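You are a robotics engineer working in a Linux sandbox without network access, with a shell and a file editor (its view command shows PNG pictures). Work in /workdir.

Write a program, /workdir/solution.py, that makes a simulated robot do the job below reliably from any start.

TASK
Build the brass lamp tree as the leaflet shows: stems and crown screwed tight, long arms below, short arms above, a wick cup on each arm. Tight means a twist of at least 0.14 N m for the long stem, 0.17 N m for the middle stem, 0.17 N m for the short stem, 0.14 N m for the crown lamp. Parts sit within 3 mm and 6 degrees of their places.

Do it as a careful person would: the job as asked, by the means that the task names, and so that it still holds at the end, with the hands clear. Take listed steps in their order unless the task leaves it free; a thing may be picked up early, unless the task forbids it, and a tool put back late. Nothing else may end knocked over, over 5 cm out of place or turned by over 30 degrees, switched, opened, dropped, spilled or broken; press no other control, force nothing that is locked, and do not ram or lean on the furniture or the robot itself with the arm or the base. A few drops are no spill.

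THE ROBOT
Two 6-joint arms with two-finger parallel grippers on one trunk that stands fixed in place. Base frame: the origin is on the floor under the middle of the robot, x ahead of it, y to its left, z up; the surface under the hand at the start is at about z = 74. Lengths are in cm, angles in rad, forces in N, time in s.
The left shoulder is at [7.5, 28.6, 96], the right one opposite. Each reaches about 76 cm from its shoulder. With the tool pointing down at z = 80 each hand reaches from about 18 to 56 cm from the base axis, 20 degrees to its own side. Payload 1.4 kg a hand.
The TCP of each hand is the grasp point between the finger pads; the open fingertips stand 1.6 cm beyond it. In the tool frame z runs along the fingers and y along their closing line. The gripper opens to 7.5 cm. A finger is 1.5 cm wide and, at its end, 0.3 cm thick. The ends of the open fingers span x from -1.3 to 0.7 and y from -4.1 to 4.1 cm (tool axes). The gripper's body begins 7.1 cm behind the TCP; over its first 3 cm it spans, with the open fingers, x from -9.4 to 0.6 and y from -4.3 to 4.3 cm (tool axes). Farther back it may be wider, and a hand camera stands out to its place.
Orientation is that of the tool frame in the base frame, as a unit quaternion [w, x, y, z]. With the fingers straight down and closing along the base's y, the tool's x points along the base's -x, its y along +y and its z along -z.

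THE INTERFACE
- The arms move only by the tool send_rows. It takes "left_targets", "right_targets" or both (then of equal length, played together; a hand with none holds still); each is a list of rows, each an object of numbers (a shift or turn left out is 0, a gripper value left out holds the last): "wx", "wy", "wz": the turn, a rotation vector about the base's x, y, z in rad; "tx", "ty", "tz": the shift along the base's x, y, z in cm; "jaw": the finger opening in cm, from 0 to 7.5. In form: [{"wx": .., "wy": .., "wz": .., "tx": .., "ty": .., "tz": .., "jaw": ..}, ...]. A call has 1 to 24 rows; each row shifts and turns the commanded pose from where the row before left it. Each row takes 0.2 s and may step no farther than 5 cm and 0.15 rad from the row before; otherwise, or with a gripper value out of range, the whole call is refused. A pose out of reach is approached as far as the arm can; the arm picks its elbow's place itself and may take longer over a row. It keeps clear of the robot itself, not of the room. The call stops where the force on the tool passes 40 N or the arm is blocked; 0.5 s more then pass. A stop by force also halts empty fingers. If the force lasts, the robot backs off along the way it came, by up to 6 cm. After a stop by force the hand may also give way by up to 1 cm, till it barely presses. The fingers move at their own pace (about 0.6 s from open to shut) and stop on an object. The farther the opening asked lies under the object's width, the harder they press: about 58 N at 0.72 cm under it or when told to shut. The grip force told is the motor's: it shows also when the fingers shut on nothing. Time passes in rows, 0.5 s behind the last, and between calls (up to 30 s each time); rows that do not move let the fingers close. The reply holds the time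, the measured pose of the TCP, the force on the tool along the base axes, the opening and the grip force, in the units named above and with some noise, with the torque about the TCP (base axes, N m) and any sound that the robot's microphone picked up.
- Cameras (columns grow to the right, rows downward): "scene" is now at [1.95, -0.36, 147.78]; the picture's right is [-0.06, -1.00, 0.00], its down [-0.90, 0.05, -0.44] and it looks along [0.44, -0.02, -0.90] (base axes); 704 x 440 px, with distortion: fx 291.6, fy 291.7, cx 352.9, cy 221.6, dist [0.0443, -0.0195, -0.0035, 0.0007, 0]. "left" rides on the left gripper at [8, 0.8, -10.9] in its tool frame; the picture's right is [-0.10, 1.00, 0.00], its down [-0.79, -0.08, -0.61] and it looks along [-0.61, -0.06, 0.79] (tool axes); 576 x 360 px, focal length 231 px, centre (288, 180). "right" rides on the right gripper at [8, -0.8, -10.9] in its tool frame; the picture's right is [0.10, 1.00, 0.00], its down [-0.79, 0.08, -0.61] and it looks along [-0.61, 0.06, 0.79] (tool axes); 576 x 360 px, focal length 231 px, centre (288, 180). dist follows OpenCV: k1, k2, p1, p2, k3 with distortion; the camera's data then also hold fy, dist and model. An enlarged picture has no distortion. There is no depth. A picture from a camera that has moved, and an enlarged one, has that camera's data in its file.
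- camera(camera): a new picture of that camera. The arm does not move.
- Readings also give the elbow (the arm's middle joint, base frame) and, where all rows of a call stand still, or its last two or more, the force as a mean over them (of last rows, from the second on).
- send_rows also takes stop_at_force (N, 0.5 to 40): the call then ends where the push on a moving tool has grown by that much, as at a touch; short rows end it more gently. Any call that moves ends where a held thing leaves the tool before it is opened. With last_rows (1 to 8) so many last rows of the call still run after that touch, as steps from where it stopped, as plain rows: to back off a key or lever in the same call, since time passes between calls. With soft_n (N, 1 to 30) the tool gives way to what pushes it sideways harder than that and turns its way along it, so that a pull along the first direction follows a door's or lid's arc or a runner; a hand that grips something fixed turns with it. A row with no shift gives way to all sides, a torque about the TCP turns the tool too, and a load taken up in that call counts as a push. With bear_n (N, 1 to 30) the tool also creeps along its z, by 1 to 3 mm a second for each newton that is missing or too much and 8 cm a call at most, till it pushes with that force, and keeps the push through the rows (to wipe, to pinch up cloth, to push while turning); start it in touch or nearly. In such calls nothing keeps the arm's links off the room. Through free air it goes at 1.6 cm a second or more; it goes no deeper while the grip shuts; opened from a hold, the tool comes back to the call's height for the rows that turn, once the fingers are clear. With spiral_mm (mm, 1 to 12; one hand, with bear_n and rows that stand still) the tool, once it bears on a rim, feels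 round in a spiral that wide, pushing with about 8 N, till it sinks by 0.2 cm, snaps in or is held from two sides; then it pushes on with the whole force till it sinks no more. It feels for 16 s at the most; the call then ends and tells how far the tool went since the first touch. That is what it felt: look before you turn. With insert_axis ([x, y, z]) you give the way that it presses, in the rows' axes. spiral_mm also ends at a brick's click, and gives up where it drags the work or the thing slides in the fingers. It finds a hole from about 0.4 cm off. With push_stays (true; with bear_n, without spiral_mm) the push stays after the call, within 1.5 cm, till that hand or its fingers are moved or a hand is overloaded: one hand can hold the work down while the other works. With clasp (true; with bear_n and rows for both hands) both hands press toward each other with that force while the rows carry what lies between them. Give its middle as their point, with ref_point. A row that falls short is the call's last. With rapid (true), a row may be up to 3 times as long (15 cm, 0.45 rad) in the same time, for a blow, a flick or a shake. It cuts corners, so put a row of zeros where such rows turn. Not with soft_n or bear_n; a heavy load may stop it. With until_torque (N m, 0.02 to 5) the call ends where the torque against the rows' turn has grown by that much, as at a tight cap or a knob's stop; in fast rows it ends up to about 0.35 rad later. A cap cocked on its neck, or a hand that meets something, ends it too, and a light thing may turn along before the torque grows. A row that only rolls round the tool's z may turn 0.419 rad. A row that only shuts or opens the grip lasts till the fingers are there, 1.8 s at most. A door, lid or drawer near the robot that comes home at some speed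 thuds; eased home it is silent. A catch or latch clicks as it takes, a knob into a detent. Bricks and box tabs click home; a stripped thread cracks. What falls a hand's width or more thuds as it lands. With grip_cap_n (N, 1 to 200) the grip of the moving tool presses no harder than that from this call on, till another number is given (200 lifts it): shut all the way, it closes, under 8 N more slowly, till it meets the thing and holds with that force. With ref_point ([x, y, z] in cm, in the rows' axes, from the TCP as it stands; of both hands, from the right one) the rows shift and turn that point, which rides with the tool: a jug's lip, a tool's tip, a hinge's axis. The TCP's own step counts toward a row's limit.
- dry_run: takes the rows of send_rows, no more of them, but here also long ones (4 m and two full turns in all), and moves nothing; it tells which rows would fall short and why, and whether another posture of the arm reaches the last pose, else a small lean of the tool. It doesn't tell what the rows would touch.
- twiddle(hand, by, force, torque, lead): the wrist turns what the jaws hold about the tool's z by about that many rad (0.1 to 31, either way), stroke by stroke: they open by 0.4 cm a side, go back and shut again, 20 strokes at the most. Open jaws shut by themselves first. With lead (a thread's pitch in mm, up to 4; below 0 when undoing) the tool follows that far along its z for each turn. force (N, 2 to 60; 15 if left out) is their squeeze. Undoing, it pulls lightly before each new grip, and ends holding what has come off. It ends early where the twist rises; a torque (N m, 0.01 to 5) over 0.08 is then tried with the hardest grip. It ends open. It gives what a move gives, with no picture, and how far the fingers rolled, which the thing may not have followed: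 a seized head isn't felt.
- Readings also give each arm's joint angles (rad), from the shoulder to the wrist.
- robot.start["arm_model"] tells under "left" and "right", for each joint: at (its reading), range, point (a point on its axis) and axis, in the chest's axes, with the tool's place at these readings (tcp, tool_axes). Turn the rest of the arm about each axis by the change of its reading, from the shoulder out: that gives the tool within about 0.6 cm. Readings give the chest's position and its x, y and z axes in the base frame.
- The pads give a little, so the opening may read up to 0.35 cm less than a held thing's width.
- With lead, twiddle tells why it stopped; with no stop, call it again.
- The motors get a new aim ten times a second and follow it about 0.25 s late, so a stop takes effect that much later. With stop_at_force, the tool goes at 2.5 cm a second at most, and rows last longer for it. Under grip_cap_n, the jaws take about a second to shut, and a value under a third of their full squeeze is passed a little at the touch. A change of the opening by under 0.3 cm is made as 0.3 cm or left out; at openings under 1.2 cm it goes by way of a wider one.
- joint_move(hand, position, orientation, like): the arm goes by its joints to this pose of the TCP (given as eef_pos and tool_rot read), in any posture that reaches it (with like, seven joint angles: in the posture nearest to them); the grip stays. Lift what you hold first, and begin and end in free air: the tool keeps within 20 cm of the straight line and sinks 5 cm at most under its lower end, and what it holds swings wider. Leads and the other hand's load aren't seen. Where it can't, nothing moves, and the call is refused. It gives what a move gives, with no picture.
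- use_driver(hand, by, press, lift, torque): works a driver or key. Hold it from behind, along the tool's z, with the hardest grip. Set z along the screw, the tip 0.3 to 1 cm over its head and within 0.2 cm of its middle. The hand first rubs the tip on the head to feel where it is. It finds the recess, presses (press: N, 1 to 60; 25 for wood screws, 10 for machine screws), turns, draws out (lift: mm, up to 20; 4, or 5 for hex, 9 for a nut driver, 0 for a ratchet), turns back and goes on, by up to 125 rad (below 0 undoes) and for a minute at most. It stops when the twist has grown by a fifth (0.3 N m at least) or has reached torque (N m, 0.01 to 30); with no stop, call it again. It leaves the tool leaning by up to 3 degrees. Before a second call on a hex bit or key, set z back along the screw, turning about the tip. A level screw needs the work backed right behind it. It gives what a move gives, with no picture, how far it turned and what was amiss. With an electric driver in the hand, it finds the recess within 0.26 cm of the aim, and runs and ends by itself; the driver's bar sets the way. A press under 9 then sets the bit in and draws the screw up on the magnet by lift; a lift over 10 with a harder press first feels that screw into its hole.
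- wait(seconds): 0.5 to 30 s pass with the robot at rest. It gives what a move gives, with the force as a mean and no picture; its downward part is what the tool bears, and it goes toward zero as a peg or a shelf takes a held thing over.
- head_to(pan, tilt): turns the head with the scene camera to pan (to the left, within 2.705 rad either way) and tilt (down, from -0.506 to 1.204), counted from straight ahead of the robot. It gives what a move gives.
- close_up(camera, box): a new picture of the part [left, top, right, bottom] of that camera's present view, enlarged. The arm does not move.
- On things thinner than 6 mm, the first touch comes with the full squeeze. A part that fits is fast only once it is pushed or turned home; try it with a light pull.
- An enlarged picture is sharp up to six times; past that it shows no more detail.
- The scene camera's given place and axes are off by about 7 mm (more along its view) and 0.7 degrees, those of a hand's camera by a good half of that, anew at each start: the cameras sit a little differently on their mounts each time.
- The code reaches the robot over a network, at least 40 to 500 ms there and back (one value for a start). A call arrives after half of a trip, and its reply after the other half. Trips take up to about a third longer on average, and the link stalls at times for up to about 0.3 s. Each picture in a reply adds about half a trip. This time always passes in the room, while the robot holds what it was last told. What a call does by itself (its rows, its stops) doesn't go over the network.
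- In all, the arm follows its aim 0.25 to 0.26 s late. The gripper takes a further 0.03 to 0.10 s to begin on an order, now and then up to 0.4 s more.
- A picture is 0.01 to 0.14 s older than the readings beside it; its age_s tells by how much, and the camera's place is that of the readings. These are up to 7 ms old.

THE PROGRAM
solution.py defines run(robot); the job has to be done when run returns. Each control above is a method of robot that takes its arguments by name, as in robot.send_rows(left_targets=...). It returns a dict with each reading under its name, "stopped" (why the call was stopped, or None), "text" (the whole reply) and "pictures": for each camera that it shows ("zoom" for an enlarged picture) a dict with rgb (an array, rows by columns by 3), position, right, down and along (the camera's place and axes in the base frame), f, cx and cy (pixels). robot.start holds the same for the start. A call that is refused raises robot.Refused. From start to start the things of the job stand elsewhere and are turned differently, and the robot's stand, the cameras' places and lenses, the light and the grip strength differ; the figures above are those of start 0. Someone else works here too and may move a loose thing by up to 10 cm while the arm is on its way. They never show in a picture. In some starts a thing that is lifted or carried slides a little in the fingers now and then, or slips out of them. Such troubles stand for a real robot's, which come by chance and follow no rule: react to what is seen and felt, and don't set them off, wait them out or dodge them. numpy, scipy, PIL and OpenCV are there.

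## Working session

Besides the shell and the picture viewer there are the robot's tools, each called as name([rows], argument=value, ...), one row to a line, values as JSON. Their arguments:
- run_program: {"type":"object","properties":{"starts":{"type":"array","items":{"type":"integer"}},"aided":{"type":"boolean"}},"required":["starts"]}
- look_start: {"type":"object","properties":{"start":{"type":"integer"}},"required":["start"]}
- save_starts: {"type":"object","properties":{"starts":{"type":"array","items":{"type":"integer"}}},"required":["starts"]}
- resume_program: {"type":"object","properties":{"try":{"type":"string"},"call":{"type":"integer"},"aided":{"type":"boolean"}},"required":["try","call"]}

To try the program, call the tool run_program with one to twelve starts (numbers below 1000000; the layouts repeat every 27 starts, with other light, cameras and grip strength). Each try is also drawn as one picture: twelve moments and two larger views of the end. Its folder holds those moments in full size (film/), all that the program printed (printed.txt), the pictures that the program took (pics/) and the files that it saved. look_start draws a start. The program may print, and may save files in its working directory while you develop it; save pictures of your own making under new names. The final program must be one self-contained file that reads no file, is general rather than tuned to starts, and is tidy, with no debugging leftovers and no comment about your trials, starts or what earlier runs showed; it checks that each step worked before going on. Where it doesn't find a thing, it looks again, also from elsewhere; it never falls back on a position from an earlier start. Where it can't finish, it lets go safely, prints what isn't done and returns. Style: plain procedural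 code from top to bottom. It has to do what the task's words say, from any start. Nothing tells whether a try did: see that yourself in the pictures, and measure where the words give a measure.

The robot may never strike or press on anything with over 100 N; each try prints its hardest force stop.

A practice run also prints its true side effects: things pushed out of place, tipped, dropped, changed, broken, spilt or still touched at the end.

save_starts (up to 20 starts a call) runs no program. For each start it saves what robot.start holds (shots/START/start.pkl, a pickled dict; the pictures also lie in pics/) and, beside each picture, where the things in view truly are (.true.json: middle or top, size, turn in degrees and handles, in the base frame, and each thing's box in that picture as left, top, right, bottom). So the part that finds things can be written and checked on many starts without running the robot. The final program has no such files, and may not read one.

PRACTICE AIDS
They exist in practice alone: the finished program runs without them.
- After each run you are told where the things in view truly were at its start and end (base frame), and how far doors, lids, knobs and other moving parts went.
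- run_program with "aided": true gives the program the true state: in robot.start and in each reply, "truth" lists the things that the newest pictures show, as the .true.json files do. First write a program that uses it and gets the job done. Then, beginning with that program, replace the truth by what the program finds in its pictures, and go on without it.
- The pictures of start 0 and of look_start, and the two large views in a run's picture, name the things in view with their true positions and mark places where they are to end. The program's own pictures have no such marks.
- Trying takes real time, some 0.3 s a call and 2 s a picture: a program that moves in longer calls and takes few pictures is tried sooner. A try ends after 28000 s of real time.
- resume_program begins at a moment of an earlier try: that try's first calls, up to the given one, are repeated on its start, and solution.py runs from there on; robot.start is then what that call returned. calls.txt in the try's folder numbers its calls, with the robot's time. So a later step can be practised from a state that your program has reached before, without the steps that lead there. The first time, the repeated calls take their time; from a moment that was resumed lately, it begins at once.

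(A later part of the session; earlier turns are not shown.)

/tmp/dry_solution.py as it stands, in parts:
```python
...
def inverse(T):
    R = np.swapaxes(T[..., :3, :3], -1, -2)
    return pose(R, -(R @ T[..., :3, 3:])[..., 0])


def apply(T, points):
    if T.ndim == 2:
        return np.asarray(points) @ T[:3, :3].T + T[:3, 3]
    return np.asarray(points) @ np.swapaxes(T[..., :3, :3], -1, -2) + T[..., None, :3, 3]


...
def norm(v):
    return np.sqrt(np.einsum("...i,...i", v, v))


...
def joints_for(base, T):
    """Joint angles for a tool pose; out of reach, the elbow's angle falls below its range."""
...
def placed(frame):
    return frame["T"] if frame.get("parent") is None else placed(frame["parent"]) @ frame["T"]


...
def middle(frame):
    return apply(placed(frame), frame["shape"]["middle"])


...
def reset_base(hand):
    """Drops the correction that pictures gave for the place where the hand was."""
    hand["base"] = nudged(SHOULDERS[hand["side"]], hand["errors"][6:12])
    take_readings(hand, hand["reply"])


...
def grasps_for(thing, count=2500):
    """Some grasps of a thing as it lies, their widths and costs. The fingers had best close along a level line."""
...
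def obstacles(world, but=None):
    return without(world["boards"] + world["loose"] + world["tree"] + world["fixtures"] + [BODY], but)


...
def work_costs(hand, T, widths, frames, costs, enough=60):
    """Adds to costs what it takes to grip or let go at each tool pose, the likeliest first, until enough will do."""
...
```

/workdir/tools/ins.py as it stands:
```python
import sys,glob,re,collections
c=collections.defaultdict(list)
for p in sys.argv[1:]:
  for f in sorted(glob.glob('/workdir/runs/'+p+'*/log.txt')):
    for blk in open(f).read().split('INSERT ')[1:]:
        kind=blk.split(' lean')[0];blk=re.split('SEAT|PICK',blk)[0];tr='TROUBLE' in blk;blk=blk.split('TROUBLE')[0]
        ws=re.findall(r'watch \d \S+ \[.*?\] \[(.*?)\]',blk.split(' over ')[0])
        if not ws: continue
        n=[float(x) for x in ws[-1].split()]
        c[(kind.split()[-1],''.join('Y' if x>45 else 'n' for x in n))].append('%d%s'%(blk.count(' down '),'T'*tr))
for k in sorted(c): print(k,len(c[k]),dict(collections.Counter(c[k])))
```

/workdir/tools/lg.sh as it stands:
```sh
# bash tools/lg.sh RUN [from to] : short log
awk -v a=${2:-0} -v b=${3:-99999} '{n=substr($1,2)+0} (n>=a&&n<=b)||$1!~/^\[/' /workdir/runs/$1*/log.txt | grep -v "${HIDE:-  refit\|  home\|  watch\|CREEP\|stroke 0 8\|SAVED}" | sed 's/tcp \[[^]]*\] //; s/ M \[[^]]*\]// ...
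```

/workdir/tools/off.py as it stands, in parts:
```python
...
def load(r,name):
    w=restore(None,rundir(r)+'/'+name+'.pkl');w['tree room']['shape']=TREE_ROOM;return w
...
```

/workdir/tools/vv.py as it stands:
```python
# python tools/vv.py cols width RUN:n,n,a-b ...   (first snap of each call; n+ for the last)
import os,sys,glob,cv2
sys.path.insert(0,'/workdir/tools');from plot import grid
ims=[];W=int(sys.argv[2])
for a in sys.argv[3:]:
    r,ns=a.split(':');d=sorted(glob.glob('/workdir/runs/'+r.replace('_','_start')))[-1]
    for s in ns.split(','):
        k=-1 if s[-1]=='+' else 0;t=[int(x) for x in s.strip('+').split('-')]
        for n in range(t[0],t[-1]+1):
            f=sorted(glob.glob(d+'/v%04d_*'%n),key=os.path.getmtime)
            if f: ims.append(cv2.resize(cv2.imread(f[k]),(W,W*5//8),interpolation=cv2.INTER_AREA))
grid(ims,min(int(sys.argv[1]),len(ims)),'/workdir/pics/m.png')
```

View /workdir/pics/m.png

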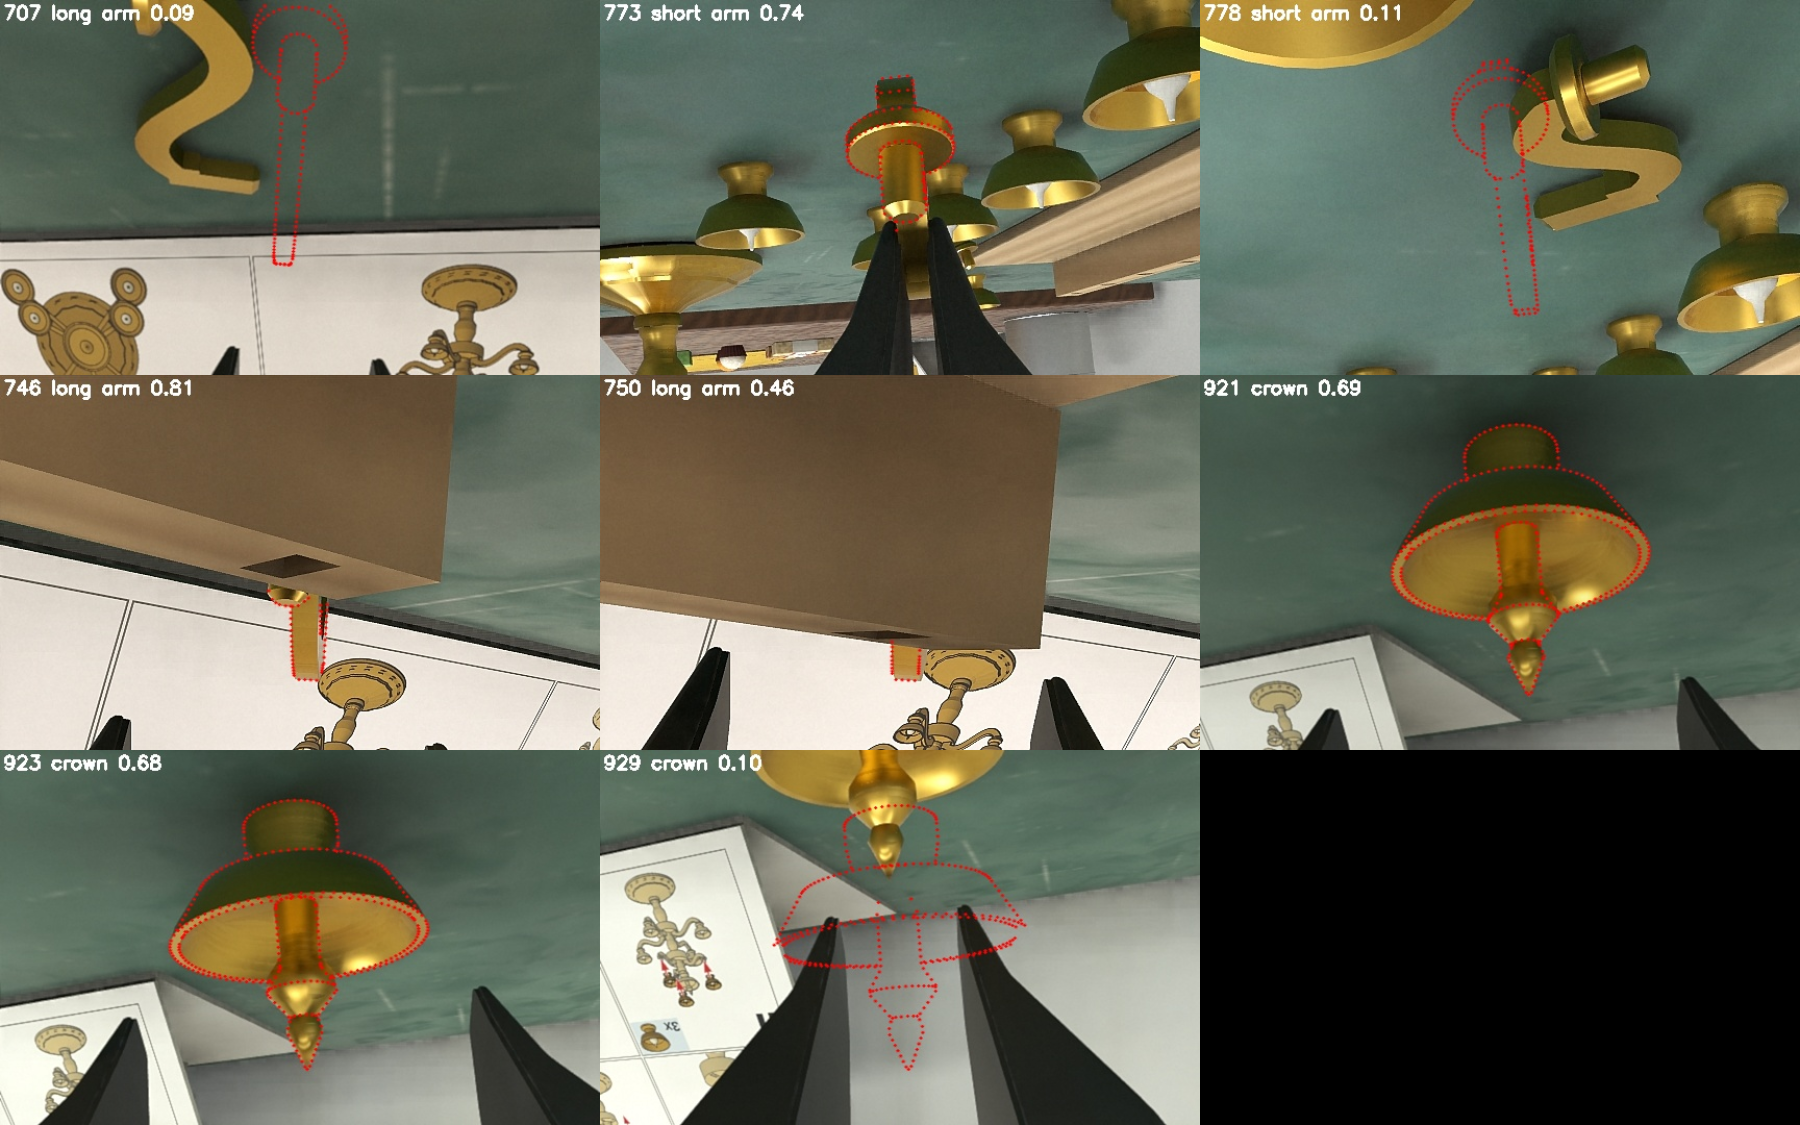

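```bash
cd /workdir && cat tools/off.py; sed -n 1,200p src/30_shapes.py | grep -n -i -A6 'rack\|"cup"' | cut -c1-190 | head -50; grep -A12 'def hidden_from\|def visible_edges' src/*.py | cut -d- -f2- | cut -c1-170; cat > /tmp/a.py <<'E'
exec(open('/workdir/tools/off.py').read())
def show(run,t,pt,side='right'):
    w=load(run,t);th=min(w['loose'],key=lambda t:norm(middle(t)[:2]-pt));h=w['hands'][side];reset_base(h)
    g,wd,c0=grasps_for(th,150000);T=placed(th)@g
    c=work_costs(h,T,wd,obstacles(w,th),c0*0.,3000);i=np.flatnonzero(np.isfinite(c));print(run,th['kind'],len(i))
    q=joints_for(h['base'],T[i])
    for key in (c[i]+c0[i],c[i]+6*c0[i]):
        for k in np.argsort(key)[:5]: print('  w %.2f risk %.2f work %.2f lean %.0f roll %.2f elbow %.2f'%(wd[i[k]],c0[i[k]],c[i[k]],np.degrees(np.arccos(-T[i[k],2,2])),T[i[k],2,1],q[k,2]),apply(inverse(g[i[k]]),(0,0,2.59)).round(2))
        print()
show('032_start68','w53',(78,-30));show('032_start77','w87',(75,-40));show('032_start68','w881',(65,-20))
E
python /tmp/a.py
```

```text
# offline helpers: exec(open('tools/off.py').read())
import pickle,sys,os,time,json,glob
os.makedirs('/tmp/dry',exist_ok=True);os.chdir('/tmp/dry')
exec(compile(''.join(open(f).read() for f in sorted(glob.glob('/workdir/src/[0-9]*.py'))+['/workdir/exp/dog.py','/workdir/exp/log.py','/workdir/exp/dbg.py']),'all','exec'))
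sys.path.insert(0,'/workdir/tools');from plot import grid
OUT=sys.stdout
def rundir(r): return sorted(glob.glob('/workdir/runs/'+r))[-1] if glob.glob('/workdir/runs/'+r) else sorted(glob.glob('/workdir/runs/'+r+'*'))[-1]
def load(r,name):
    w=restore(None,rundir(r)+'/'+name+'.pkl');w['tree room']['shape']=TREE_ROOM;return w
def pic(r,n):
    calls=[int(l.split()[0]) for l in open(rundir(r)+'/calls.txt') if l.split()[-1] in('close_up','camera')];fs=sorted(glob.glob(rundir(r)+'/pics/*.png'),key=lambda f:int(os.path.basename(f).split('_')[0]))
    f=fs[calls.index(n)-len(calls)];p=json.load(open(f[:-3]+'json'));p['rgb']=cv2.imread(f)[...,::-1].copy();return p
def hand_at(w,r,side,n,jaw=None):
    m=[m for m in pickle.load(open(rundir(r)+'/moves.pkl','rb')) if m['side']==side and m['n']<=n][-1];h=w['hands'][side]
    h['q']=m['q'];h['T']=forward(h['base'],h['q']);h['jaw']=jaw or h['jaw']
    h['shape']=ball_shape(np.vstack([gripper_balls(h['jaw']),carry_balls(inverse(h['T']),arm_balls(h['base'],h['q']))]));return h
35:def rack_shape(pitch=4.2):
36-    marks = [m for k in range(-3, 4) for m in slot_marks(shift(4.5 - RAIL / 2, k * pitch, 3.2), 0.5, 0.3)]
37-    return make_shape([plate([(-4.5, 0), (4.5, 0), (4.5, 3.2), (4.5 - RAIL, 3.2), (4.5 - RAIL, BOARD), (-4.5, BOARD)],
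38-                             -14, 14, 0.3)], marks)
39-
40-
41-def peg_board_shape(pitch=5.5, peg=0.32):
--
47:       "long arm": 4, "short arm": 3, "crown": 1, "cup": 7}
48-WEIGHTS = {"foot": 12, "long stem": 2.0, "middle stem": 1.5, "short stem": 1.0, "four-slot hub": 2.5, "three-slot hub": 2.2,
49:           "long arm": 0.4, "short arm": 0.3, "crown": 1.0, "cup": 0.3}
50-TWISTS = {"long stem": 0.14, "middle stem": 0.17, "short stem": 0.17, "crown": 0.14}
51-ARM_REACH = {"long arm": 7.4, "short arm": 4.6}
52-SLOTS = {"four-slot hub": 4, "three-slot hub": 3}
53-SLOT_RADIUS, HUB_HEIGHT, TAB, STUD, HOLDER = 1.7, 1.8, 1.72, 0.98, 0.85
54-RAIL, BOARD = 1.75, 0.8
55-RAIL_SHAPE = make_shape([block((4.5 - RAIL, 4.5), (-14, 14), (0, 3.2))])
--
77:    "cup": turned((1.02, 0), (1.02, 0.23), (0.69, 0.56), (0.69, 1.15), (1.4, 1.41), (1.95, 2.59), (1.8, 2.59),
78-                  (1.39, 1.8), (0.5, 1.8), (0.5, 2.1), (0.13, 2.51), (0.07, 2.98)),
79:    "rack": rack_shape(),
80-    "peg board": peg_board_shape(),
81-}
82-
83-# The ways each kind may lie on a table, as degrees about its own x and then its own y.
84-RESTS = {"foot": [(0, 0)], "long stem": [(0, 96), (0, 0)], "middle stem": [(0, 92), (0, 0)],
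85-         "short stem": [(0, 88), (0, 0)], "four-slot hub": [(0, 0), (0, 90)], "three-slot hub": [(0, 0), (0, 90)],
--
87:         "crown": [(0, 0), (0, 57), (0, 135)], "cup": [(0, 0), (0, 68), (0, 174)], "rack": [(0, 0)],
88-         "peg board": [(0, 0)]}
89-
90-
91-def make_thing(kind, T):
92-    return {"kind": kind, "shape": SHAPES[kind], "T": T, "parent": None, "troubles": 0}
93-
--
113:        add("cup", arm, shift(ARM_REACH[arm["kind"]], 0, HOLDER))
114-    return parts
115-
116-
src/40_fit.py:def hidden_from(eye, points, frames, margin=0.08):
    hidden = np.zeros(len(points), bool)
    if not len(points):
        return hidden
    centre = points.mean(0)
    reach, sight = norm(points - centre).max(), unit(eye - centre)
    for frame in frames:
        offset = middle(frame) - centre
        if norm(offset - sight * max(offset @ sight, 0)) < reach + frame["shape"]["radius"]:
            back = inverse(placed(frame))
            hidden[~hidden] = hidden_by(frame["shape"], apply(back, points[~hidden]), apply(back, eye), margin)
    return hidden

-
src/40_fit.py:def visible_edges(view, frame, others, most=420):
    """The contour of a frame's shape, as far as the view shows it."""
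    T, eye = placed(frame), placed(view["camera"])[:3, 3]
    local_eye = apply(inverse(T), eye)
    points, tangents, outward = contour(frame["shape"], local_eye)
    room = apply(T, points)
    across_sight = norm(np.cross(tangents, unit(local_eye - points))) > 0.3
    keep = np.flatnonzero(in_picture(view, project(view, room)[0]) & across_sight)
    keep = keep[::1 + len(keep) // (2 * most)]
    keep = keep[~hidden_by(frame["shape"], points[keep], local_eye, -0.025)]
    keep = keep[~hidden_from(eye, room[keep], [o for o in others if o is not frame])]
    return points[keep], tangents[keep], outward[keep]

032_start68 cup 1
  w 3.47 risk 1.41 work 3.65 lean 57 roll 0.49 elbow 0.54 [-0.2   0.07  0.44]

  w 3.47 risk 1.41 work 3.65 lean 57 roll 0.49 elbow 0.54 [-0.2   0.07  0.44]

032_start77 cup 13
  w 3.52 risk 1.23 work 1.70 lean 60 roll 0.45 elbow 0.80 [-0.46  0.02  0.73]
  w 3.47 risk 1.41 work 1.77 lean 57 roll 0.49 elbow 0.77 [-0.2   0.07  0.44]
  w 3.53 risk 1.42 work 2.25 lean 59 roll 0.43 elbow 0.75 [-0.28  0.01  0.57]
  w 3.90 risk 0.00 work 3.83 lean 49 roll -0.00 elbow 0.48 [-0.08 -0.    1.2 ]
  w 3.48 risk 1.33 work 3.15 lean 47 roll -0.50 elbow 0.53 [-0.4  -0.06  0.64]

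  w 3.90 risk 0.00 work 3.83 lean 49 roll -0.00 elbow 0.48 [-0.08 -0.    1.2 ]
  w 3.82 risk 0.77 work 3.97 lean 60 roll -0.20 elbow 0.38 [-0.04  0.    0.58]
  w 3.52 risk 1.23 work 1.70 lean 60 roll 0.45 elbow 0.80 [-0.46  0.02  0.73]
  w 3.78 risk 0.94 work 3.94 lean 58 roll -0.25 elbow 0.39 [-0.47  0.    0.49]
  w 3.47 risk 1.41 work 1.77 lean 57 roll 0.49 elbow 0.77 [-0.2   0.07  0.44]

032_start68 short arm 1741
  w 1.50 risk 0.55 work 0.12 lean 46 roll 0.10 elbow 1.20 [ 0.8   1.96 -3.43]
  w 1.50 risk 0.55 work 0.12 lean 46 roll 0.10 elbow 1.20 [ 0.8   1.96 -3.43]
  w 1.50 risk 0.55 work 0.12 lean 46 roll 0.10 elbow 1.20 [ 0.8   1.96 -3.43]
  w 1.50 risk 0.55 work 0.12 lean 46 roll 0.10 elbow 1.20 [ 0.8   1.96 -3.43]
  w 1.50 risk 0.55 work 0.12 lean 46 roll 0.10 elbow 1.20 [ 0.8   1.96 -3.43]

  w 0.50 risk 0.00 work 1.88 lean 55 roll -0.01 elbow 0.71 [-0.58 -0.   -0.48]
  w 0.50 risk 0.00 work 1.88 lean 55 roll -0.01 elbow 0.71 [-0.58 -0.   -0.48]
  w 0.50 risk 0.00 work 1.88 lean 55 roll -0.01 elbow 0.71 [-0.58 -0.   -0.48]
  w 0.50 risk 0.00 work 1.88 lean 55 roll -0.01 elbow 0.71 [-0.58 -0.   -0.48]
  w 0.50 risk 0.00 work 1.88 lean 55 roll -0.01 elbow 0.71 [-0.58 -0.   -0.48]
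```

```bash
cd /workdir && export HIDE='SAVED\|restate\|CREEP\|refit' W=150; bash tools/lg.sh 032_start67 1253 1270; grep 'PICK\|SET DOWN\|closer\|  jaw' runs/032_start67/log.txt | tail -9 | cut -c1-140; cat exp/dbg.py | cut -c1-220; grep -B1 -A16 'def gripper_balls' src/35_arms.py; grep 'OUTMOST =' -A1 src/*.py
```

```text
[1253 2506s] thing cup 3 0.75 first 0.75 n 1 [ 0.1 -0. 0.4] [ 6. -6. -0.]
[1253 2506s] watch 3 0.74 [0.82 0.67 0.74] [266. 95. 278.]
[1253 2506s] SEAT cup [-0.1 0.3 0.2] [ -6. -13. -6.]
[1253 2506s] sweep 283 205 gain 4.1 [-4.8 -6.2 0. ]
[1253 2506s] SWEEP cup [ 78.4 -35.4 75.5] [-5. -6.3 0. ] lean 56
[1257 2522s] thing cup 1 0.72 first 0.74 n 1 [-0.9 -2.4 0.9] [ 2. 7. -2.]
[1258 2524s] home 1 [11.8 -6.3 2.5] -> [-0.5 0.8 -3.4] [-1. 10. 5.]
[1259 2524s] thing cup 1 0.74 first 0.75 n 1 [ 0.8 -0.3 -1.4] [-3. -0. -1.]
[1261 2528s] home 2 [ 9.1 -3.7 -11.7] -> [-0.5 -1.1 -1.9] [ 3. 2. -1.]
[1266 2537s] home 4 [ 1.3 -2.7 0.9] -> [ 0.6 -1.6 -0.1] [-4. 7. -9.]
[1270 2550s] TROUBLE the cup does not come to hand
[1319 2630s]   closer cup [ 75.6 -39.8  75.5] 0.78 [0.73 0.89] [264. 280.] low 73.99
[1319 2630s]   closer cup [ 75.6 -39.8  75.5] 0.86 [0.73 0.89] [265. 280.] low 73.99
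[1319 2630s] PICK the cup right [ 68.2 -12.5  75.5] up 1.00 w 3.90 lean 47 cost 0.54
[1334 2658s]   jaw 3.81
[1359 2710s] PICK the cup right [ 75.6 -39.8  75.5] up 0.41 w 3.90 lean 63 cost 3.64
[1372 2740s]   jaw 3.57
[1376 2745s] SET DOWN [ 36.4 -10.1  74. ] up 1.00
[1385 2765s] PICK the cup right [ 36.7 -10.2  75.6] up 1.00 w 3.90 lean 26 cost 0.20
[1393 2779s]   jaw 3.77
import traceback,sys
SHOTS=[];STATE={'n':0,'clock':0}
class Spy:
    def __init__(s,r): s.r=r;s.start=r.start;s.Refused=r.Refused
    def __getattr__(s,n):
        def call(**k):
            out=getattr(s.r,n)(**k);STATE['n']+=1;STATE['clock']=out.get('clock',STATE['clock'])
            if out.get('stopped'): say('STOPPED',n,out['stopped'])
            t=out.get('text','')
            if 'left_eef_pos' in out: STATE['last']=out
            elif k.get('camera') in SIDE and 'last' in STATE:
                h=k['camera'];P=lambda r:pose(Rotation.from_quat(np.roll(r[h+'_tool_rot'],-1)).as_matrix(),r[h+'_eef_pos']);p=list(out['pictures'].values())[0]
                m=apply(inverse(P(STATE['last'])),np.array(p['position'])+14*np.array(p['along']));STATE.setdefault(h,[]).append(m);d=m-np.median(STATE[h],0)
                if norm(d)>.06: say('  CREEP',h,(10*d).round(1))
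            for l in t.split('\n'):
                if 'sound' in l or 'heard' in l or 'out of reach' in l: say('SOUND',l)
            return out
        return call
OUT=open("log.txt","w")
def say(*a): print('[%d %.0fs]'%(STATE['n'],STATE['clock']),*a,flush=True,file=OUT)
def overlay(view,frames,others=(),text=''):
    im=view['rgb'][...,::-1].copy()
    for f in frames:
        e=visible_edges(view,f,others)
        if len(e[0]):
            for p in edge_geometry(view,f,e)[1]: cv2.circle(im,tuple(np.round(p*16).astype(int)),14,(0,0,255),-1,cv2.LINE_AA,4)
    cv2.putText(im,text,(3,18),0,.6,(255,255,255),2);return im
def snap(view,frames=(),others=(),text=''):
    name='v%04d_%d.jpg'%(view.get('n',STATE['n']),len(SHOTS)%10);SHOTS.append(name);cv2.imwrite(name,overlay(view,frames,others,'%d %s'%(view.get('n',STATE['n']),text)))
_make_view=make_view
def make_view(p,c): return dict(_make_view(p,c),n=STATE['n'])
_refit=refit
def refit(view,frames,free,*a,**k):
    T0=free['T'].copy();s=_refit(view,frames,free,*a,**k);d=difference(free['T'],T0)
    what=free.get('kind') or free.get('side') or 'cam '+free.get('name','')
    say('  refit',what,'%.2f'%s,(d[:3]*10).round(1),(d[3:]*1e3).round(0))
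    if sys._getframe(1).f_code.co_name!='watch': snap(view,frames,a[2],'%s %.2f'%(what,s))
    return s
_home_in=home_in
def home_in(hand,goal,point=(0,0,0),*a,**k):
    n=STATE['n'];d0=difference(goal@shift(*point),hand['T']@shift(*point));r=_home_in(hand,goal,point,*a,**k);d=difference(goal@shift(*point),hand['T']@shift(*point))
    say('  home',STATE['n']-n,(d0[:3]*10).round(1),'->',(d[:3]*10).round(1),(d[3:]*1e3).round(0));return r
def brief(hand):
    r,h=hand['reply'],hand['side'];return 'tcp %s jaw %.2f F %s M %s'%(hand['T'][:3,3].round(2),hand['jaw'],r[h+'_contact_force'],r[h+'_wrist_torque'])
_run=run
def run(robot):
    watchdog(LIMIT)
    try: trial(Spy(robot))
    except BaseException as e: traceback.print_exc(file=OUT);print(repr(e)[:100])
    import resource;say('cpu %.0f'%time.process_time(),'mem',resource.getrusage(resource.RUSAGE_SELF).ru_maxrss//1024)
    pickle.dump(MOVES,open('moves.pkl','wb'))
MOVES=[];_follow=follow
def follow(hand,path,pace=1.0,free=True,**k):
    q0=hand['q'];r=_follow(hand,path,pace,free,**k)
    MOVES.append(dict(side=hand['side'],q0=q0,prev=([q0]+list(path))[-2],goal=path[-1],q=hand['q'],lag=joints_for(SHOULDERS[hand['side']],hand['aim'])+hand['offset']-hand['q'],pace=pace,free=free and not r,held=hand['hel
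def truths(robot,cam,names,box=None):
    r=robot.camera(camera=cam) if box is None else robot.close_up(camera=cam,box=box)
    return [(t['name'][:9],t.get('centre'),t.get('turn',t.get('yaw')),t.get('tilt')) for t in r.get('truth') or [] if any(n in t['name'] for n in names)]
def extra(r): return [l for l in r['text'].split('\n') if not l.startswith(('left_','right_','chest','head','clock'))]
def true_of(world,point,names):
    c=pixels_in(world['scene'],point);r=world['robot'].close_up(camera='scene',box=[c[0]-56,c[1]-35,c[0]+56,c[1]+35])
    return [(t['name'][:6],t['yaw']) for t in r.get('truth') or [] if any(n in t['name'] for n in names)]
def lagof(hand): return ((joints_for(SHOULDERS[hand['side']],hand['aim'])+hand['offset']-hand['q'])*1e3).round(0)

def resumed(path):
    def go(robot):
        world=restore(robot,'/workdir/runs/'+path+'.pkl');world['resumed']='/w' in path;world['tree room']['shape']=TREE_ROOM
        global make_hand
        make_hand=lambda r,s:None
        _run(robot)
    return go
TRIED=[];_refit_thing=refit_thing
def refit_thing(views,hand,thing,play,others):
    TRIED.clear();T0=thing['T'].copy();s=_refit_thing(views,hand,thing,play,others);d=difference(thing['T'],T0)
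    say('  thing',thing['kind'],len(views),'%.2f'%s,'first %.2f n %d'%(TRIED[0][0],len(TRIED)),(d[:3]*10).round(1),(d[3:]*1e3).round(0))
    if sys._getframe(1).f_code.co_name!='watch': snap(views[0],[thing],others,'%s %.2f'%(thing['kind'],s))
    return s
class Light(pickle.Pickler):
    def persistent_id(s,o):
        if isinstance(o,Spy): return 'robot'
        if isinstance(o,np.ndarray) and o.dtype==np.uint8 and o.ndim==3: return 'rgb %d %d'%o.shape[:2]
        if isinstance(o,dict) and 'solids' in o:
            for k,v in dict(SHAPES,room=TREE_ROOM).items():
                if o is v: return k
class Heavy(pickle.Unpickler):
    def persistent_load(s,k): return None if k=='robot' else np.zeros((*map(int,k.split()[1:]),3),np.uint8) if k.startswith('rgb') else dict(SHAPES,room=TREE_ROOM)[k]
def save(world,name,*more):
    with open(name+'.pkl','wb') as f: Light(f).dump((world,STATE['n'],more))
    if not more: say('SAVED',name)
def restore(robot,path):
    world,STATE['n'],*more=Heavy(open(path,'rb')).load();world['robot']=robot;STATE['args']=more and more[0]
    for h in world['hands'].values(): h['robot']=robot
    for f in frames_in(world)+world['parts']:
        if 'kind' in f: f['shape']=SHAPES[f['kind']]
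    for p in world['parts']: p.setdefault('lost',False)
    STATE['world']=world;return world
def recorded(f):
    def g(world,*a):
        save(world,'k%d'%STATE['n'],f.__name__,*a);return f(world,*a)
    return g
watch,look_at=recorded(watch),recorded(look_at)
_restate=restate_aim
def restate_aim(hand):
    q=hand['q'];n=STATE['n'];_restate(hand)
    if n==STATE['n'] or abs(q-hand['q']).max()>.01: say('  restate',STATE['n']-n,(1e3*(hand['q']-q)).round(0))

def gripper_balls(jaw):
    finger = FINGER_BALLS + np.asarray(jaw)[..., None, None] * [0, 0.5, 0, 0]
    palm = np.broadcast_to(PALM_BALLS, np.shape(jaw) + PALM_BALLS.shape)
    return np.concatenate([finger, finger * [1, -1, 1, 1], palm], -2)


def carry_balls(T, balls):
    centres = apply(T, balls[..., :3])
    return np.concatenate([centres, np.broadcast_to(balls[..., 3:], centres.shape[:-1] + (1,))], -1)


def arm_balls(base, q):
    frames = links(base, q)
    return np.concatenate([carry_balls(frames[k], balls) for k, balls in LINK_BALLS.items()], -2)


def ball_shape(balls):
src/35_arms.py:OUTMOST = np.vstack([FINGER_BALLS[:4], PALM_BALLS[[0, 3, 16, 19, 22, -2, -1]]])
src/35_arms.py-LINK_BALLS = {1: np.array([(0, 0, z, 4.8) for z in np.arange(2, 28, 4.0)]),
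```

```bash
cd /workdir && grep -h 'PICK the foot' runs/03[02]*/log.txt | sed 's/\[ */[/2' | python -c "
import sys,re,math
for l in sys.stdin:
    m=re.search(r'(left|right) \[(\S+) +(\S+)',l);print('%.0f/%s'%(math.hypot(float(m[2])-7.5,float(m[3])-(28.6 if m[1]=='left' else -28.6)),l.split()[-3]),end=' ')
"; echo; python - <<'E'
import glob,json,math
seen={}
for f in glob.glob('/workdir/shots/*/pics/*scene*.true.json'):
    s=int(f.split('/')[3])%27
    d=json.load(open(f)); d=d if isinstance(d,list) else d.get('things') or list(d.values())[0]
    for t in d:
        if 'foot' in t['name']:
            c=t.get('centre') or t.get('middle'); seen[s]=round(min(math.hypot(c[0]-7.5,c[1]-y) for y in(28.6,-28.6)))
print(sorted(seen.items()))
E
export HIDE='SAVED\|restate\|CREEP\|refit' W=150; bash tools/lg.sh 032_start72 100 116; grep -n 'LOWEST\b.*=\|SHOULDERS =' src/35_arms.py; cat tools/dry.py | cut -c1-200; cat tools/dryall.sh
```

```text
56/34 49/16 36/12 51/13 43/1 48/18 55/32 53/21 53/39 40/0 52/21 52/22 52/27 54/38 41/1 56/40 56/29 66/58 66/57 60/39 45/0 51/28 50/18 48/16 50/18 
[(0, 55), (1, 49), (2, 35), (3, 38), (4, 43), (5, 49), (6, 52), (7, 55), (8, 51), (9, 51), (10, 40), (11, 45), (12, 52), (13, 48), (14, 50), (15, 40), (16, 49), (17, 56), (18, 56), (19, 29), (20, 50), (21, 48), (22, 49), (23, 50), (24, 47), (25, 45), (26, 44)]
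[100 156s] home 2 [ 3.4 1.9 -4.1] -> [ 0.5 -1. 0. ] [-8. 1. -3.]
[101 156s] thing foot 1 0.61 first 0.44 n 2 [-0.3 0.6 1.8] [-20. 7. -2.]
[102 158s] home 1 [ 0.4 0.4 -10.1] -> [-2. -0.7 -3. ] [-6. 8. -1.]
[104 161s] home 1 [0.6 1.1 1.1] -> [-0.1 0.6 -0.9] [-1. 1. 2.]
[105 163s] jaw 2.58
[106 168s] STOPPED send_rows stopped in row 18 (right hand): the arm was blocked; the commanded pose is now the measured one
[106 168s] TROUBLE the right arm was stopped: stopped in row 18 (right hand): the arm was blocked; the commanded pose is now the measured one
[108 174s] STOPPED send_rows stopped in row 18 (right hand): the arm was blocked; the commanded pose is now the measured one
[109 175s] SET DOWN [59.4 9.6 74. ] up 1.00
[110 178s] STOPPED send_rows stopped in row 7 (right hand): the arm was blocked; the commanded pose is now the measured one
[110 178s] TROUBLE the right arm was stopped: stopped in row 7 (right hand): the arm was blocked; the commanded pose is now the measured one
[113 185s] SET DOWN [58.4 5.5 74. ] up 1.00
[116 188s] thing foot 1 0.44 first 0.42 n 34 [-0.2 -2.1 2.2] [173. -53. 42.]
4:LOWEST = np.array([-2.5, -1.536, 0.30, -1.536, -1.536, -2.059])
9:SHOULDERS = {side: shift(6, 30 * sign, 96) for side, sign in SIDE.items()}
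# kinematic dry run of solution.py with perfect vision: python tools/dry.py layout...
import pickle,sys,os,time
os.makedirs('/tmp/dry',exist_ok=True);os.chdir('/tmp/dry');exec(compile(open('/tmp/dry_solution.py').read(),'/tmp/dry_solution.py','exec'))
LAY=pickle.load(open('/workdir/cache/layouts','rb'))
class R:
    class Refused(Exception): pass
    def __init__(s):
        s.start=pickle.load(open('/workdir/shots/0/start.pkl','rb'));s.T={h:forward(SHOULDERS[h],read_joints(s.start,h)) for h in SIDE};s.t=0
        s.q={h:read_joints(s.start,h) for h in SIDE};s.jaw={h:7.5 for h in SIDE};s.width=0
    def rep(s):
        r=dict(s.start,stopped=None,clock=s.t,text='')
        for h in SIDE:
            q=s.q[h];T=forward(SHOULDERS[h],q);k=SIDE[h];r[h+'_joint angles']=[-k*q[0],q[1],0,q[2],q[3],k*q[4]+np.pi/2,-k*q[5]];r[h+'_eef_pos']=T[:3,3];r[h+'_tool_rot']=np.roll(Rotation.from_matrix(T[
        r['pictures']=dict(r['pictures'],zoom=r['pictures']['scene']);return r
    def send_rows(s,**k):
        s.t+=.8
        for h in SIDE:
            for w in k.get(h+'_targets',[]):
                d=np.array([w.get(a,0) for a in('tx','ty','tz','wx','wy','wz')]);m=3 if k.get('rapid') else 1;assert norm(d[:3])<5*m and norm(d[3:])<.15*m,d;s.T[h]=nudged(s.T[h],d);s.t+=.2
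                a=joints_for(SHOULDERS[h],s.T[h]);s.q[h]=np.clip(s.q[h],a-FRICTION,a+FRICTION)
                if 'jaw' in w: s.jaw[h]=w['jaw'] or s.width;s.t+=.5
        return s.rep()
    def __getattr__(s,n): return lambda **k:s.rep()
def first_survey(w):
    for k in('boards','loose'): w[k]=[make_thing(a,b.copy()) for a,b in lay[k]]
    w['scene']['T']=lay['scene']
def note_table(w,v): w['table']=lay['table'];w['fixtures']=[leaflet_frame(lay['edge'])]
def sighting(w,h): return dict(read=h['q']-h['offset'],T=h['T'],covariance=np.eye(6)*1e-6)
find_mount=adjust_all=look_at=look_at_held=watch=lambda *a,**k:True
_pick=pick
def pick(w,p): r.width=p["width"];return _pick(w,p)
_say=say;OUT=sys.stdout
def say(*a):
    if not str(a[0]).startswith('  ') or 'lookout' in str(a[0]): _say(*a)
def save(*a): pass
if os.path.exists('/workdir/tools/dry_more.py'): exec(open('/workdir/tools/dry_more.py').read())
for n in sys.argv[1:]:
    lay=LAY[int(n)];r=R();STATE['n']=0;print('=== layout',n);run(r)
cd /workdir
(timeout 550 python tools/dry.py $(seq 0 2 25) > /tmp/d0.txt 2>&1 & timeout 550 python tools/dry.py $(seq 1 2 25) > /tmp/d1.txt 2>&1; wait)
cat /tmp/d0.txt /tmp/d1.txt | awk '/=== layout/{n=$3;p=0;e="";t=""} /SIGHT/{if($NF<4)t=t" s"$NF} /SITE/{s=$0;sub(/.*SITE /,"",s);sub(/cost.*/,"",s)} /PICK/{p++; if($NF>2.2)t=t" "$5 substr($6,1,1) "=" $NF} /TROUBLE/{e=$0} /Error/{if(e=="")e=$0} /NOPATH/{t=t" np"$NF} /cpu/{print n,s,"picks",p,$2,$4,t,e}' | sort -n
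```

```bash
cd /workdir && export HIDE='SAVED\|restate\|CREEP\|refit\|  thing' W=130; bash tools/lg.sh 032_start77 752 810 | sed 's/^\[\([0-9]*\) [0-9]*s\]/\1/'; echo; bash tools/lg.sh 032_start69 146 200| sed 's/^\[\([0-9]*\) [0-9]*s\]/\1/'; python tools/ins.py 032 | tail -12 | cut -c1-200
```

```text
752 INSERT long arm lean 5
754 lookout 17 78 1.04 hid 0.26 [12. 14. 99.]
759 watch 3 0.83 [0. 0.85 0.8 ] [ 0. 209. 305.]
760 home 1 [ -3.1 1.6 -12.4] -> [ 0.2 -0.4 -0.2] [ 0. 3. -2.]
761 home 1 [ 1.8 0.4 -3.7] -> [0.3 0.2 0.5] [ 6. 2. -0.]
764 watch 3 0.83 [0. 0.86 0.8 ] [ 0. 238. 313.]
768 home 4 [ 0.8 -1.5 0. ] -> [-0. 0.1 0.6] [ 7. -0. 7.]
771 watch 3 0.83 [0. 0.86 0.81] [ 0. 230. 318.]
771 over [ 0.7 -1. 5. ] [ 0. -13. -9.] jaw 0.43 F [-0.9, 0.3, -0.9]
772 down [ 0.4 0.9 -2.2] [-6. 7. -7.] jaw 0.43 F [-5.3, -1.0, 2.4]
775 watch 3 0.82 [0. 0.85 0.81] [ 0. 232. 307.]
775 seen [ 0.3 0.2 -1.6] [-5. 7. -8.] jaw 0.43 F [-5.3, -1.0, 2.4]
781 home 5 [-0.8 -0.7 -0.2] -> [ 0.1 -0. 0.1] [ 2. -6. -5.]
784 watch 3 0.83 [0. 0.86 0.8 ] [ 0. 230. 309.]
784 over [ 1.1 -1.2 4.7] [ 1. -11. 6.] jaw 0.43 F [0.1, 1.5, -1.4]
785 down [ 0.4 0.3 -2.1] [-7. 7. 7.] jaw 0.43 F [-2.2, -0.9, 2.0]
788 watch 3 0.82 [0. 0.86 0.8 ] [ 0. 230. 307.]
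788 seen [ 0.4 0.4 -1.4] [-4. 11. 6.] jaw 0.43 F [-2.2, -0.9, 2.0]
792 home 3 [-0.9 -0.9 0. ] -> [ 0.3 0.2 -0.6] [ 5. -10. 9.]
795 watch 3 0.83 [0. 0.86 0.79] [ 0. 235. 313.]
797 home 2 [ 0.6 -0. 0. ] -> [ 0.1 0.2 -0.1] [ 6. -5. -2.]
800 watch 3 0.83 [0. 0.86 0.8 ] [ 0. 233. 308.]
800 over [ 1.2 -0.1 5.3] [ 1. -7. 0.] jaw 0.43 F [-2.4, 0.0, 0.4]
801 down [ 0.1 1.3 -0.5] [-7. 11. 0.] jaw 0.43 F [-5.5, -2.0, 4.6]
804 watch 3 0.83 [0. 0.87 0.81] [ 0. 230. 302.]
804 seen [ 0.2 0.2 -1.7] [-12. 14. -2.] jaw 0.43 F [-5.5, -2.0, 4.6]
807 home 2 [-1. -0.7 0.2] -> [0.1 0. 0. ] [13. -9. 2.]
810 watch 3 0.83 [0. 0.86 0.81] [ 0. 232. 314.]

146 home 2 [3.9 0.3 1.2] -> [0.4 0.3 0.2] [-0. 6. 1.]
147 jaw 2.7
148 home 0 [-1.5 -0.4 -0.7] -> [-1.5 -0.4 -0.7] [1. 3. 0.]
149 INSERT long stem lean 66
152 lookout 64 80 10.16 hid 0.39 [48. 19. 95.]
152 NOPATH 1
161 NOPATH 1
166 watch 1 0.80 [0.81] [209.]
167 home 1 [ 0. 0.2 -9.3] -> [-0.6 -0.8 1.6] [ 1. -1. 5.]
170 home 3 [ 1.9 2.3 -1.9] -> [0.3 0.3 0.6] [ 1. -0. 0.]
172 watch 1 0.76 [0.77] [210.]
175 home 3 [ 1. -2. 0.6] -> [0.3 0.2 0.5] [-4. -2. -0.]
177 watch 1 0.79 [0.78] [210.]
177 over [-2.1 2.4 3.9] [15. -8. 0.] jaw 2.70 F [-0.7, 0.5, -2.4]
178 down [-0.8 -0.6 -1.9] [-1. 7. 3.] jaw 2.70 F [-0.6, 0.5, 1.6]
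180 watch 1 0.79 [0.79] [213.]
180 seen [-0.7 0.3 -0.7] [4. 7. 3.] jaw 2.70 F [-0.6, 0.5, 1.6]
183 home 2 [-1.2 -1.3 -2.3] -> [ 0.4 -0.1 -0.7] [-3. 3. 5.]
185 watch 1 0.79 [0.8] [214.]
185 over [-3. 2.6 6.3] [ 40. -14. -4.] jaw 2.67 F [-1.8, -3.0, 0.8]
186 down [ 2. -0.1 -0.3] [-15. 10. 20.] jaw 2.67 F [-1.3, 0.1, 2.9]
188 watch 1 0.83 [0.79] [220.]
188 seen [-0.8 -0.2 -0.1] [66. 30. 19.] jaw 2.67 F [-1.3, 0.1, 2.9]
190 home 1 [ 0.6 -0.2 -1.7] -> [0. 0.1 0.1] [ 1. 4. -6.]
192 watch 1 0.81 [0.81] [218.]
194 home 2 [-0.6 1.1 0. ] -> [-0.3 0.4 0.4] [-6. 10. 2.]
196 watch 1 0.80 [0.83] [218.]
196 over [-1.1 3.9 4.9] [ 22. -24. -2.] jaw 2.67 F [-0.6, -3.9, 0.9]
197 down [3.1 0.8 0.5] [-25. 4. 14.] jaw 2.67 F [-2.0, -1.3, 4.5]
199 watch 1 0.83 [0.82] [219.]
199 seen [0.5 0.9 0.9] [-13. 7. 14.] jaw 2.67 F [-2.0, -1.3, 4.5]
('cup', 'YnY') 24 {'1': 23, '2': 1}
('cup', 'nYY') 1 {'1': 1}
('hub', 'YYY') 17 {'1': 17}
('hub', 'YYn') 1 {'1': 1}
('hub', 'YnY') 6 {'1': 5, '2': 1}
('stem', 'Y') 2 {'6T': 1, '4': 1}
('stem', 'YY') 3 {'1': 3}
('stem', 'YYY') 19 {'2': 5, '1': 14}
('stem', 'YYn') 1 {'1': 1}
('stem', 'Yn') 2 {'6': 1, '2': 1}
('stem', 'YnY') 9 {'1': 6, '2': 1, '6': 2}
('stem', 'Ynn') 1 {'1': 1}
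```

```bash
cd /workdir && for f in runs/032*/log.txt; do awk -v f=${f:14:2} '/INSERT/{if(c>2)print f,s,c; s=$0;c=0} /  down/{c++} END{if(c>2)print f,s,c}' $f; done; python tools/vv.py 3 600 032_77:773-775 032_69:176-177,199
```

```text
68 [289 509s] INSERT middle stem lean 88 6
69 [149 232s] INSERT long stem lean 66 6
71 [93 150s] INSERT long stem lean 73 6
72 [882 1486s] INSERT long arm lean 1 4
73 [175 269s] INSERT long stem lean 64 6
75 [1165 1779s] INSERT crown lean 48 4
77 [408 690s] INSERT middle stem lean 64 4
77 [752 1334s] INSERT long arm lean 5 6
```

View /workdir/pics/m.png

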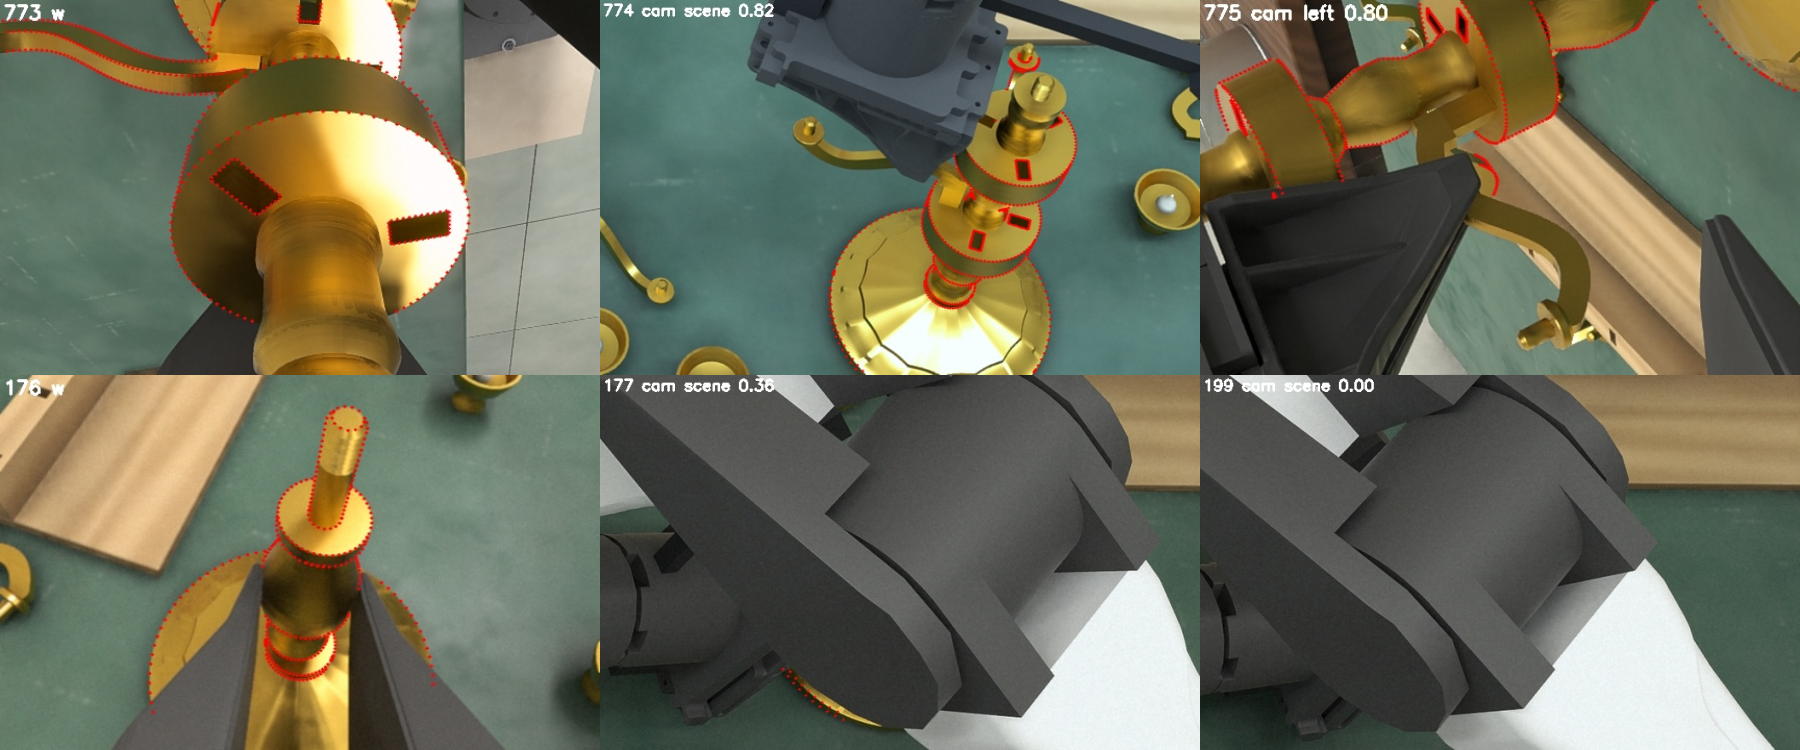

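```bash
cd /workdir && export HIDE='SAVED\|restate\|CREEP\|refit\|  thing\|watch\|home' W=100; for a in "68 289 385" "71 93 180" "73 175 270"; do set -- $a; bash tools/lg.sh 032_start$1 $2 $3 | sed 's/^\[\([0-9]*\) [0-9]*s\]/\1/; s/jaw [0-9.]* //' | sed '/SEAT/q'; done
```

```text
289 INSERT middle stem lean 88
292 lookout 73 77 0.71 hid 0.19 [ 37. 29. 100.]
304 over [0.3 2.1 6.7] [ -8. -17. -1.] F [0.0, 0.2, -0.5]
305 down [ 0.4 0.1 -1.6] [-7. -0. -3.] F [-2.8, 2.1, 5.3]
308 seen [ 0.2 -0.5 -1.2] [-1. 2. -6.] F [-2.8, 2.1, 5.3]
312 over [0.1 2. 4.8] [ -3. -29. -9.] F [1.4, -1.0, -5.9]
313 down [ 0.7 0.2 -1.7] [ -2. -12. -12.] F [-1.7, 2.0, 4.5]
316 seen [ 0. -0.1 -1.2] [ 3. -11. -13.] F [-1.7, 2.0, 4.5]
320 over [0.1 2.5 5.5] [ -3. -42. -14.] F [1.4, -1.0, -7.1]
321 down [ 1.3 0.7 -0.8] [ -3. -32. -22.] F [-2.8, 2.4, 5.6]
324 seen [ 0.2 0.2 -0.8] [ 3. -31. -23.] F [-2.8, 2.4, 5.6]
330 over [0.3 1.1 5.3] [-15. -18. 3.] F [-1.2, -0.6, 2.5]
331 down [ 0.7 -0.6 -1.4] [-14. -4. 2.] F [-2.3, 1.2, 6.1]
334 seen [ 0.3 -0.8 -1.3] [-9. -3. 3.] F [-2.3, 1.2, 6.1]
338 over [0.4 0.9 2.9] [-16. -21. 2.] F [1.2, -1.4, -6.0]
339 down [ 0.8 -0.6 -2. ] [-15. -6. 0.] F [-1.5, 0.9, 3.8]
342 seen [ 0.2 -0.5 -1.4] [-9. -7. 1.] F [-1.5, 0.9, 3.8]
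348 over [-0.9 1.1 2.3] [ -3. -15. 10.] F [0.9, 0.4, -2.7]
349 down [-0.5 -1. -5. ] [ 0. 8. 10.] F [-1.2, -1.2, 2.1]
350 pushed [ 1.1 -1.3 -5.2] [-1. 2. -8.] F [-3.6, 2.1, 6.2]
353 seen [-0.9 -0.7 -4.7] [ 3. -3. -8.] F [-3.6, 2.1, 6.2]
358 SEAT middle stem [-0.2 -0.3 5.1] [ 3. -2. -8.]
93 INSERT long stem lean 73
95 lookout 43 85 0.68 hid 0.16 [ 58. -14. 100.]
110 over [ 0.4 -2.8 5.4] [ 4. -19. -3.] F [-0.5, -0.4, -2.4]
111 down [ 1.1 1.2 -2.1] [11. 10. -4.] F [-2.6, -3.2, 5.0]
114 seen [ 0.3 0.5 -0.8] [-2. 14. -4.] F [-2.6, -3.2, 5.0]
129 over [ 0.3 -2.1 4. ] [ 10. -17. 5.] F [0.8, -0.1, -6.2]
130 down [ 1.5 -1.4 -0.2] [20. -9. 7.] F [-3.4, 1.1, 5.4]
133 seen [-0. -3.1 1.1] [ -4. -15. 7.] F [-3.4, 1.1, 5.4]
140 over [ 0.8 -2.1 4.3] [ 4. -14. 3.] F [0.0, -0.5, -3.7]
141 down [ 1.2 1.2 -1. ] [11. 8. 2.] F [-3.3, 0.0, 3.7]
144 seen [ 0.1 0.8 -0.2] [0. 8. 2.] F [-3.3, 0.0, 3.7]
149 over [-1. -5. 5.2] [ -8. -17. -1.] F [-2.3, -0.1, 0.5]
150 down [ 0.8 -3.3 0.5] [ 5. 2. -2.] F [-2.2, -2.1, 6.9]
153 seen [-0.5 -4.1 1.1] [-13. 1. -2.] F [-2.2, -2.1, 6.9]
163 over [ 1.3 -2.5 4.9] [-12. -17. -5.] F [1.4, 0.8, -7.0]
164 down [ 2.4 0.9 -1.2] [-6. 8. -5.] F [-3.5, -0.2, 5.5]
167 seen [ 1.4 -0.2 0.2] [-12. 9. -5.] F [-3.5, -0.2, 5.5]
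175 INSERT long stem lean 64
177 lookout 84 90 0.60 hid 0.12 [57. 14. 94.]
190 over [-0.6 2.9 5.4] [ 18. -18. -1.] F [-1.2, -1.0, -3.1]
191 down [ 1. -1.1 -2.2] [-9. 5. 5.] F [-1.9, -1.6, 1.9]
194 seen [ 0.5 -0.6 -1.4] [9. 4. 5.] F [-1.9, -1.6, 1.9]
198 over [-0.1 2.3 3.5] [ 19. -13. 7.] F [1.0, 2.3, -6.3]
199 down [ 0.8 -1. -2.8] [-1. 8. 11.] F [-3.3, -3.5, 2.9]
202 seen [ 0.6 -0.5 -1.5] [ 1. 8. 11.] F [-3.3, -3.5, 2.9]
207 over [-0.3 2.8 3.2] [ 8. -13. 3.] F [-1.7, -3.2, -2.4]
208 down [ 0.9 -1.2 -2.5] [-7. 4. 3.] F [-1.3, -0.4, 3.4]
211 seen [ 0.5 -0.6 -1.4] [-6. 3. 3.] F [-1.3, -0.4, 3.4]
217 over [0.2 1.3 2.2] [ 5. -13. 0.] F [1.3, 1.2, -3.4]
218 down [ 1.7 -1.2 -1.3] [-18. 3. 4.] F [-2.3, -2.4, 2.5]
221 seen [ 0.8 -0.9 -0.8] [-17. 3. 4.] F [-2.3, -2.4, 2.5]
241 over [0.1 3.9 5. ] [ 10. -22. -6.] F [-0.3, -0.5, -1.6]
242 down [ 1.5 -0.3 -2.2] [-6. 0. -5.] F [-1.9, 0.7, 2.7]
245 seen [ 0.9 0.3 -1.2] [14. 2. -5.] F [-1.9, 0.7, 2.7]
260 over [-1.8 3.1 6.2] [ 11. -18. 3.] F [-1.3, -1.7, -1.3]
261 down [ 0.6 -1.1 -3.5] [-28. 9. 15.] F [-0.5, -4.2, 1.7]
264 seen [-0.1 -0.4 -2.5] [-27. 8. 15.] F [-0.5, -4.2, 1.7]
265 pushed [ 1.4 -0.8 -5.2] [-21. 7. 2.] F [-3.1, -4.5, 4.6]
268 seen [-0.1 0.1 -4.7] [-5. 6. 2.] F [-3.1, -4.5, 4.6]
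```

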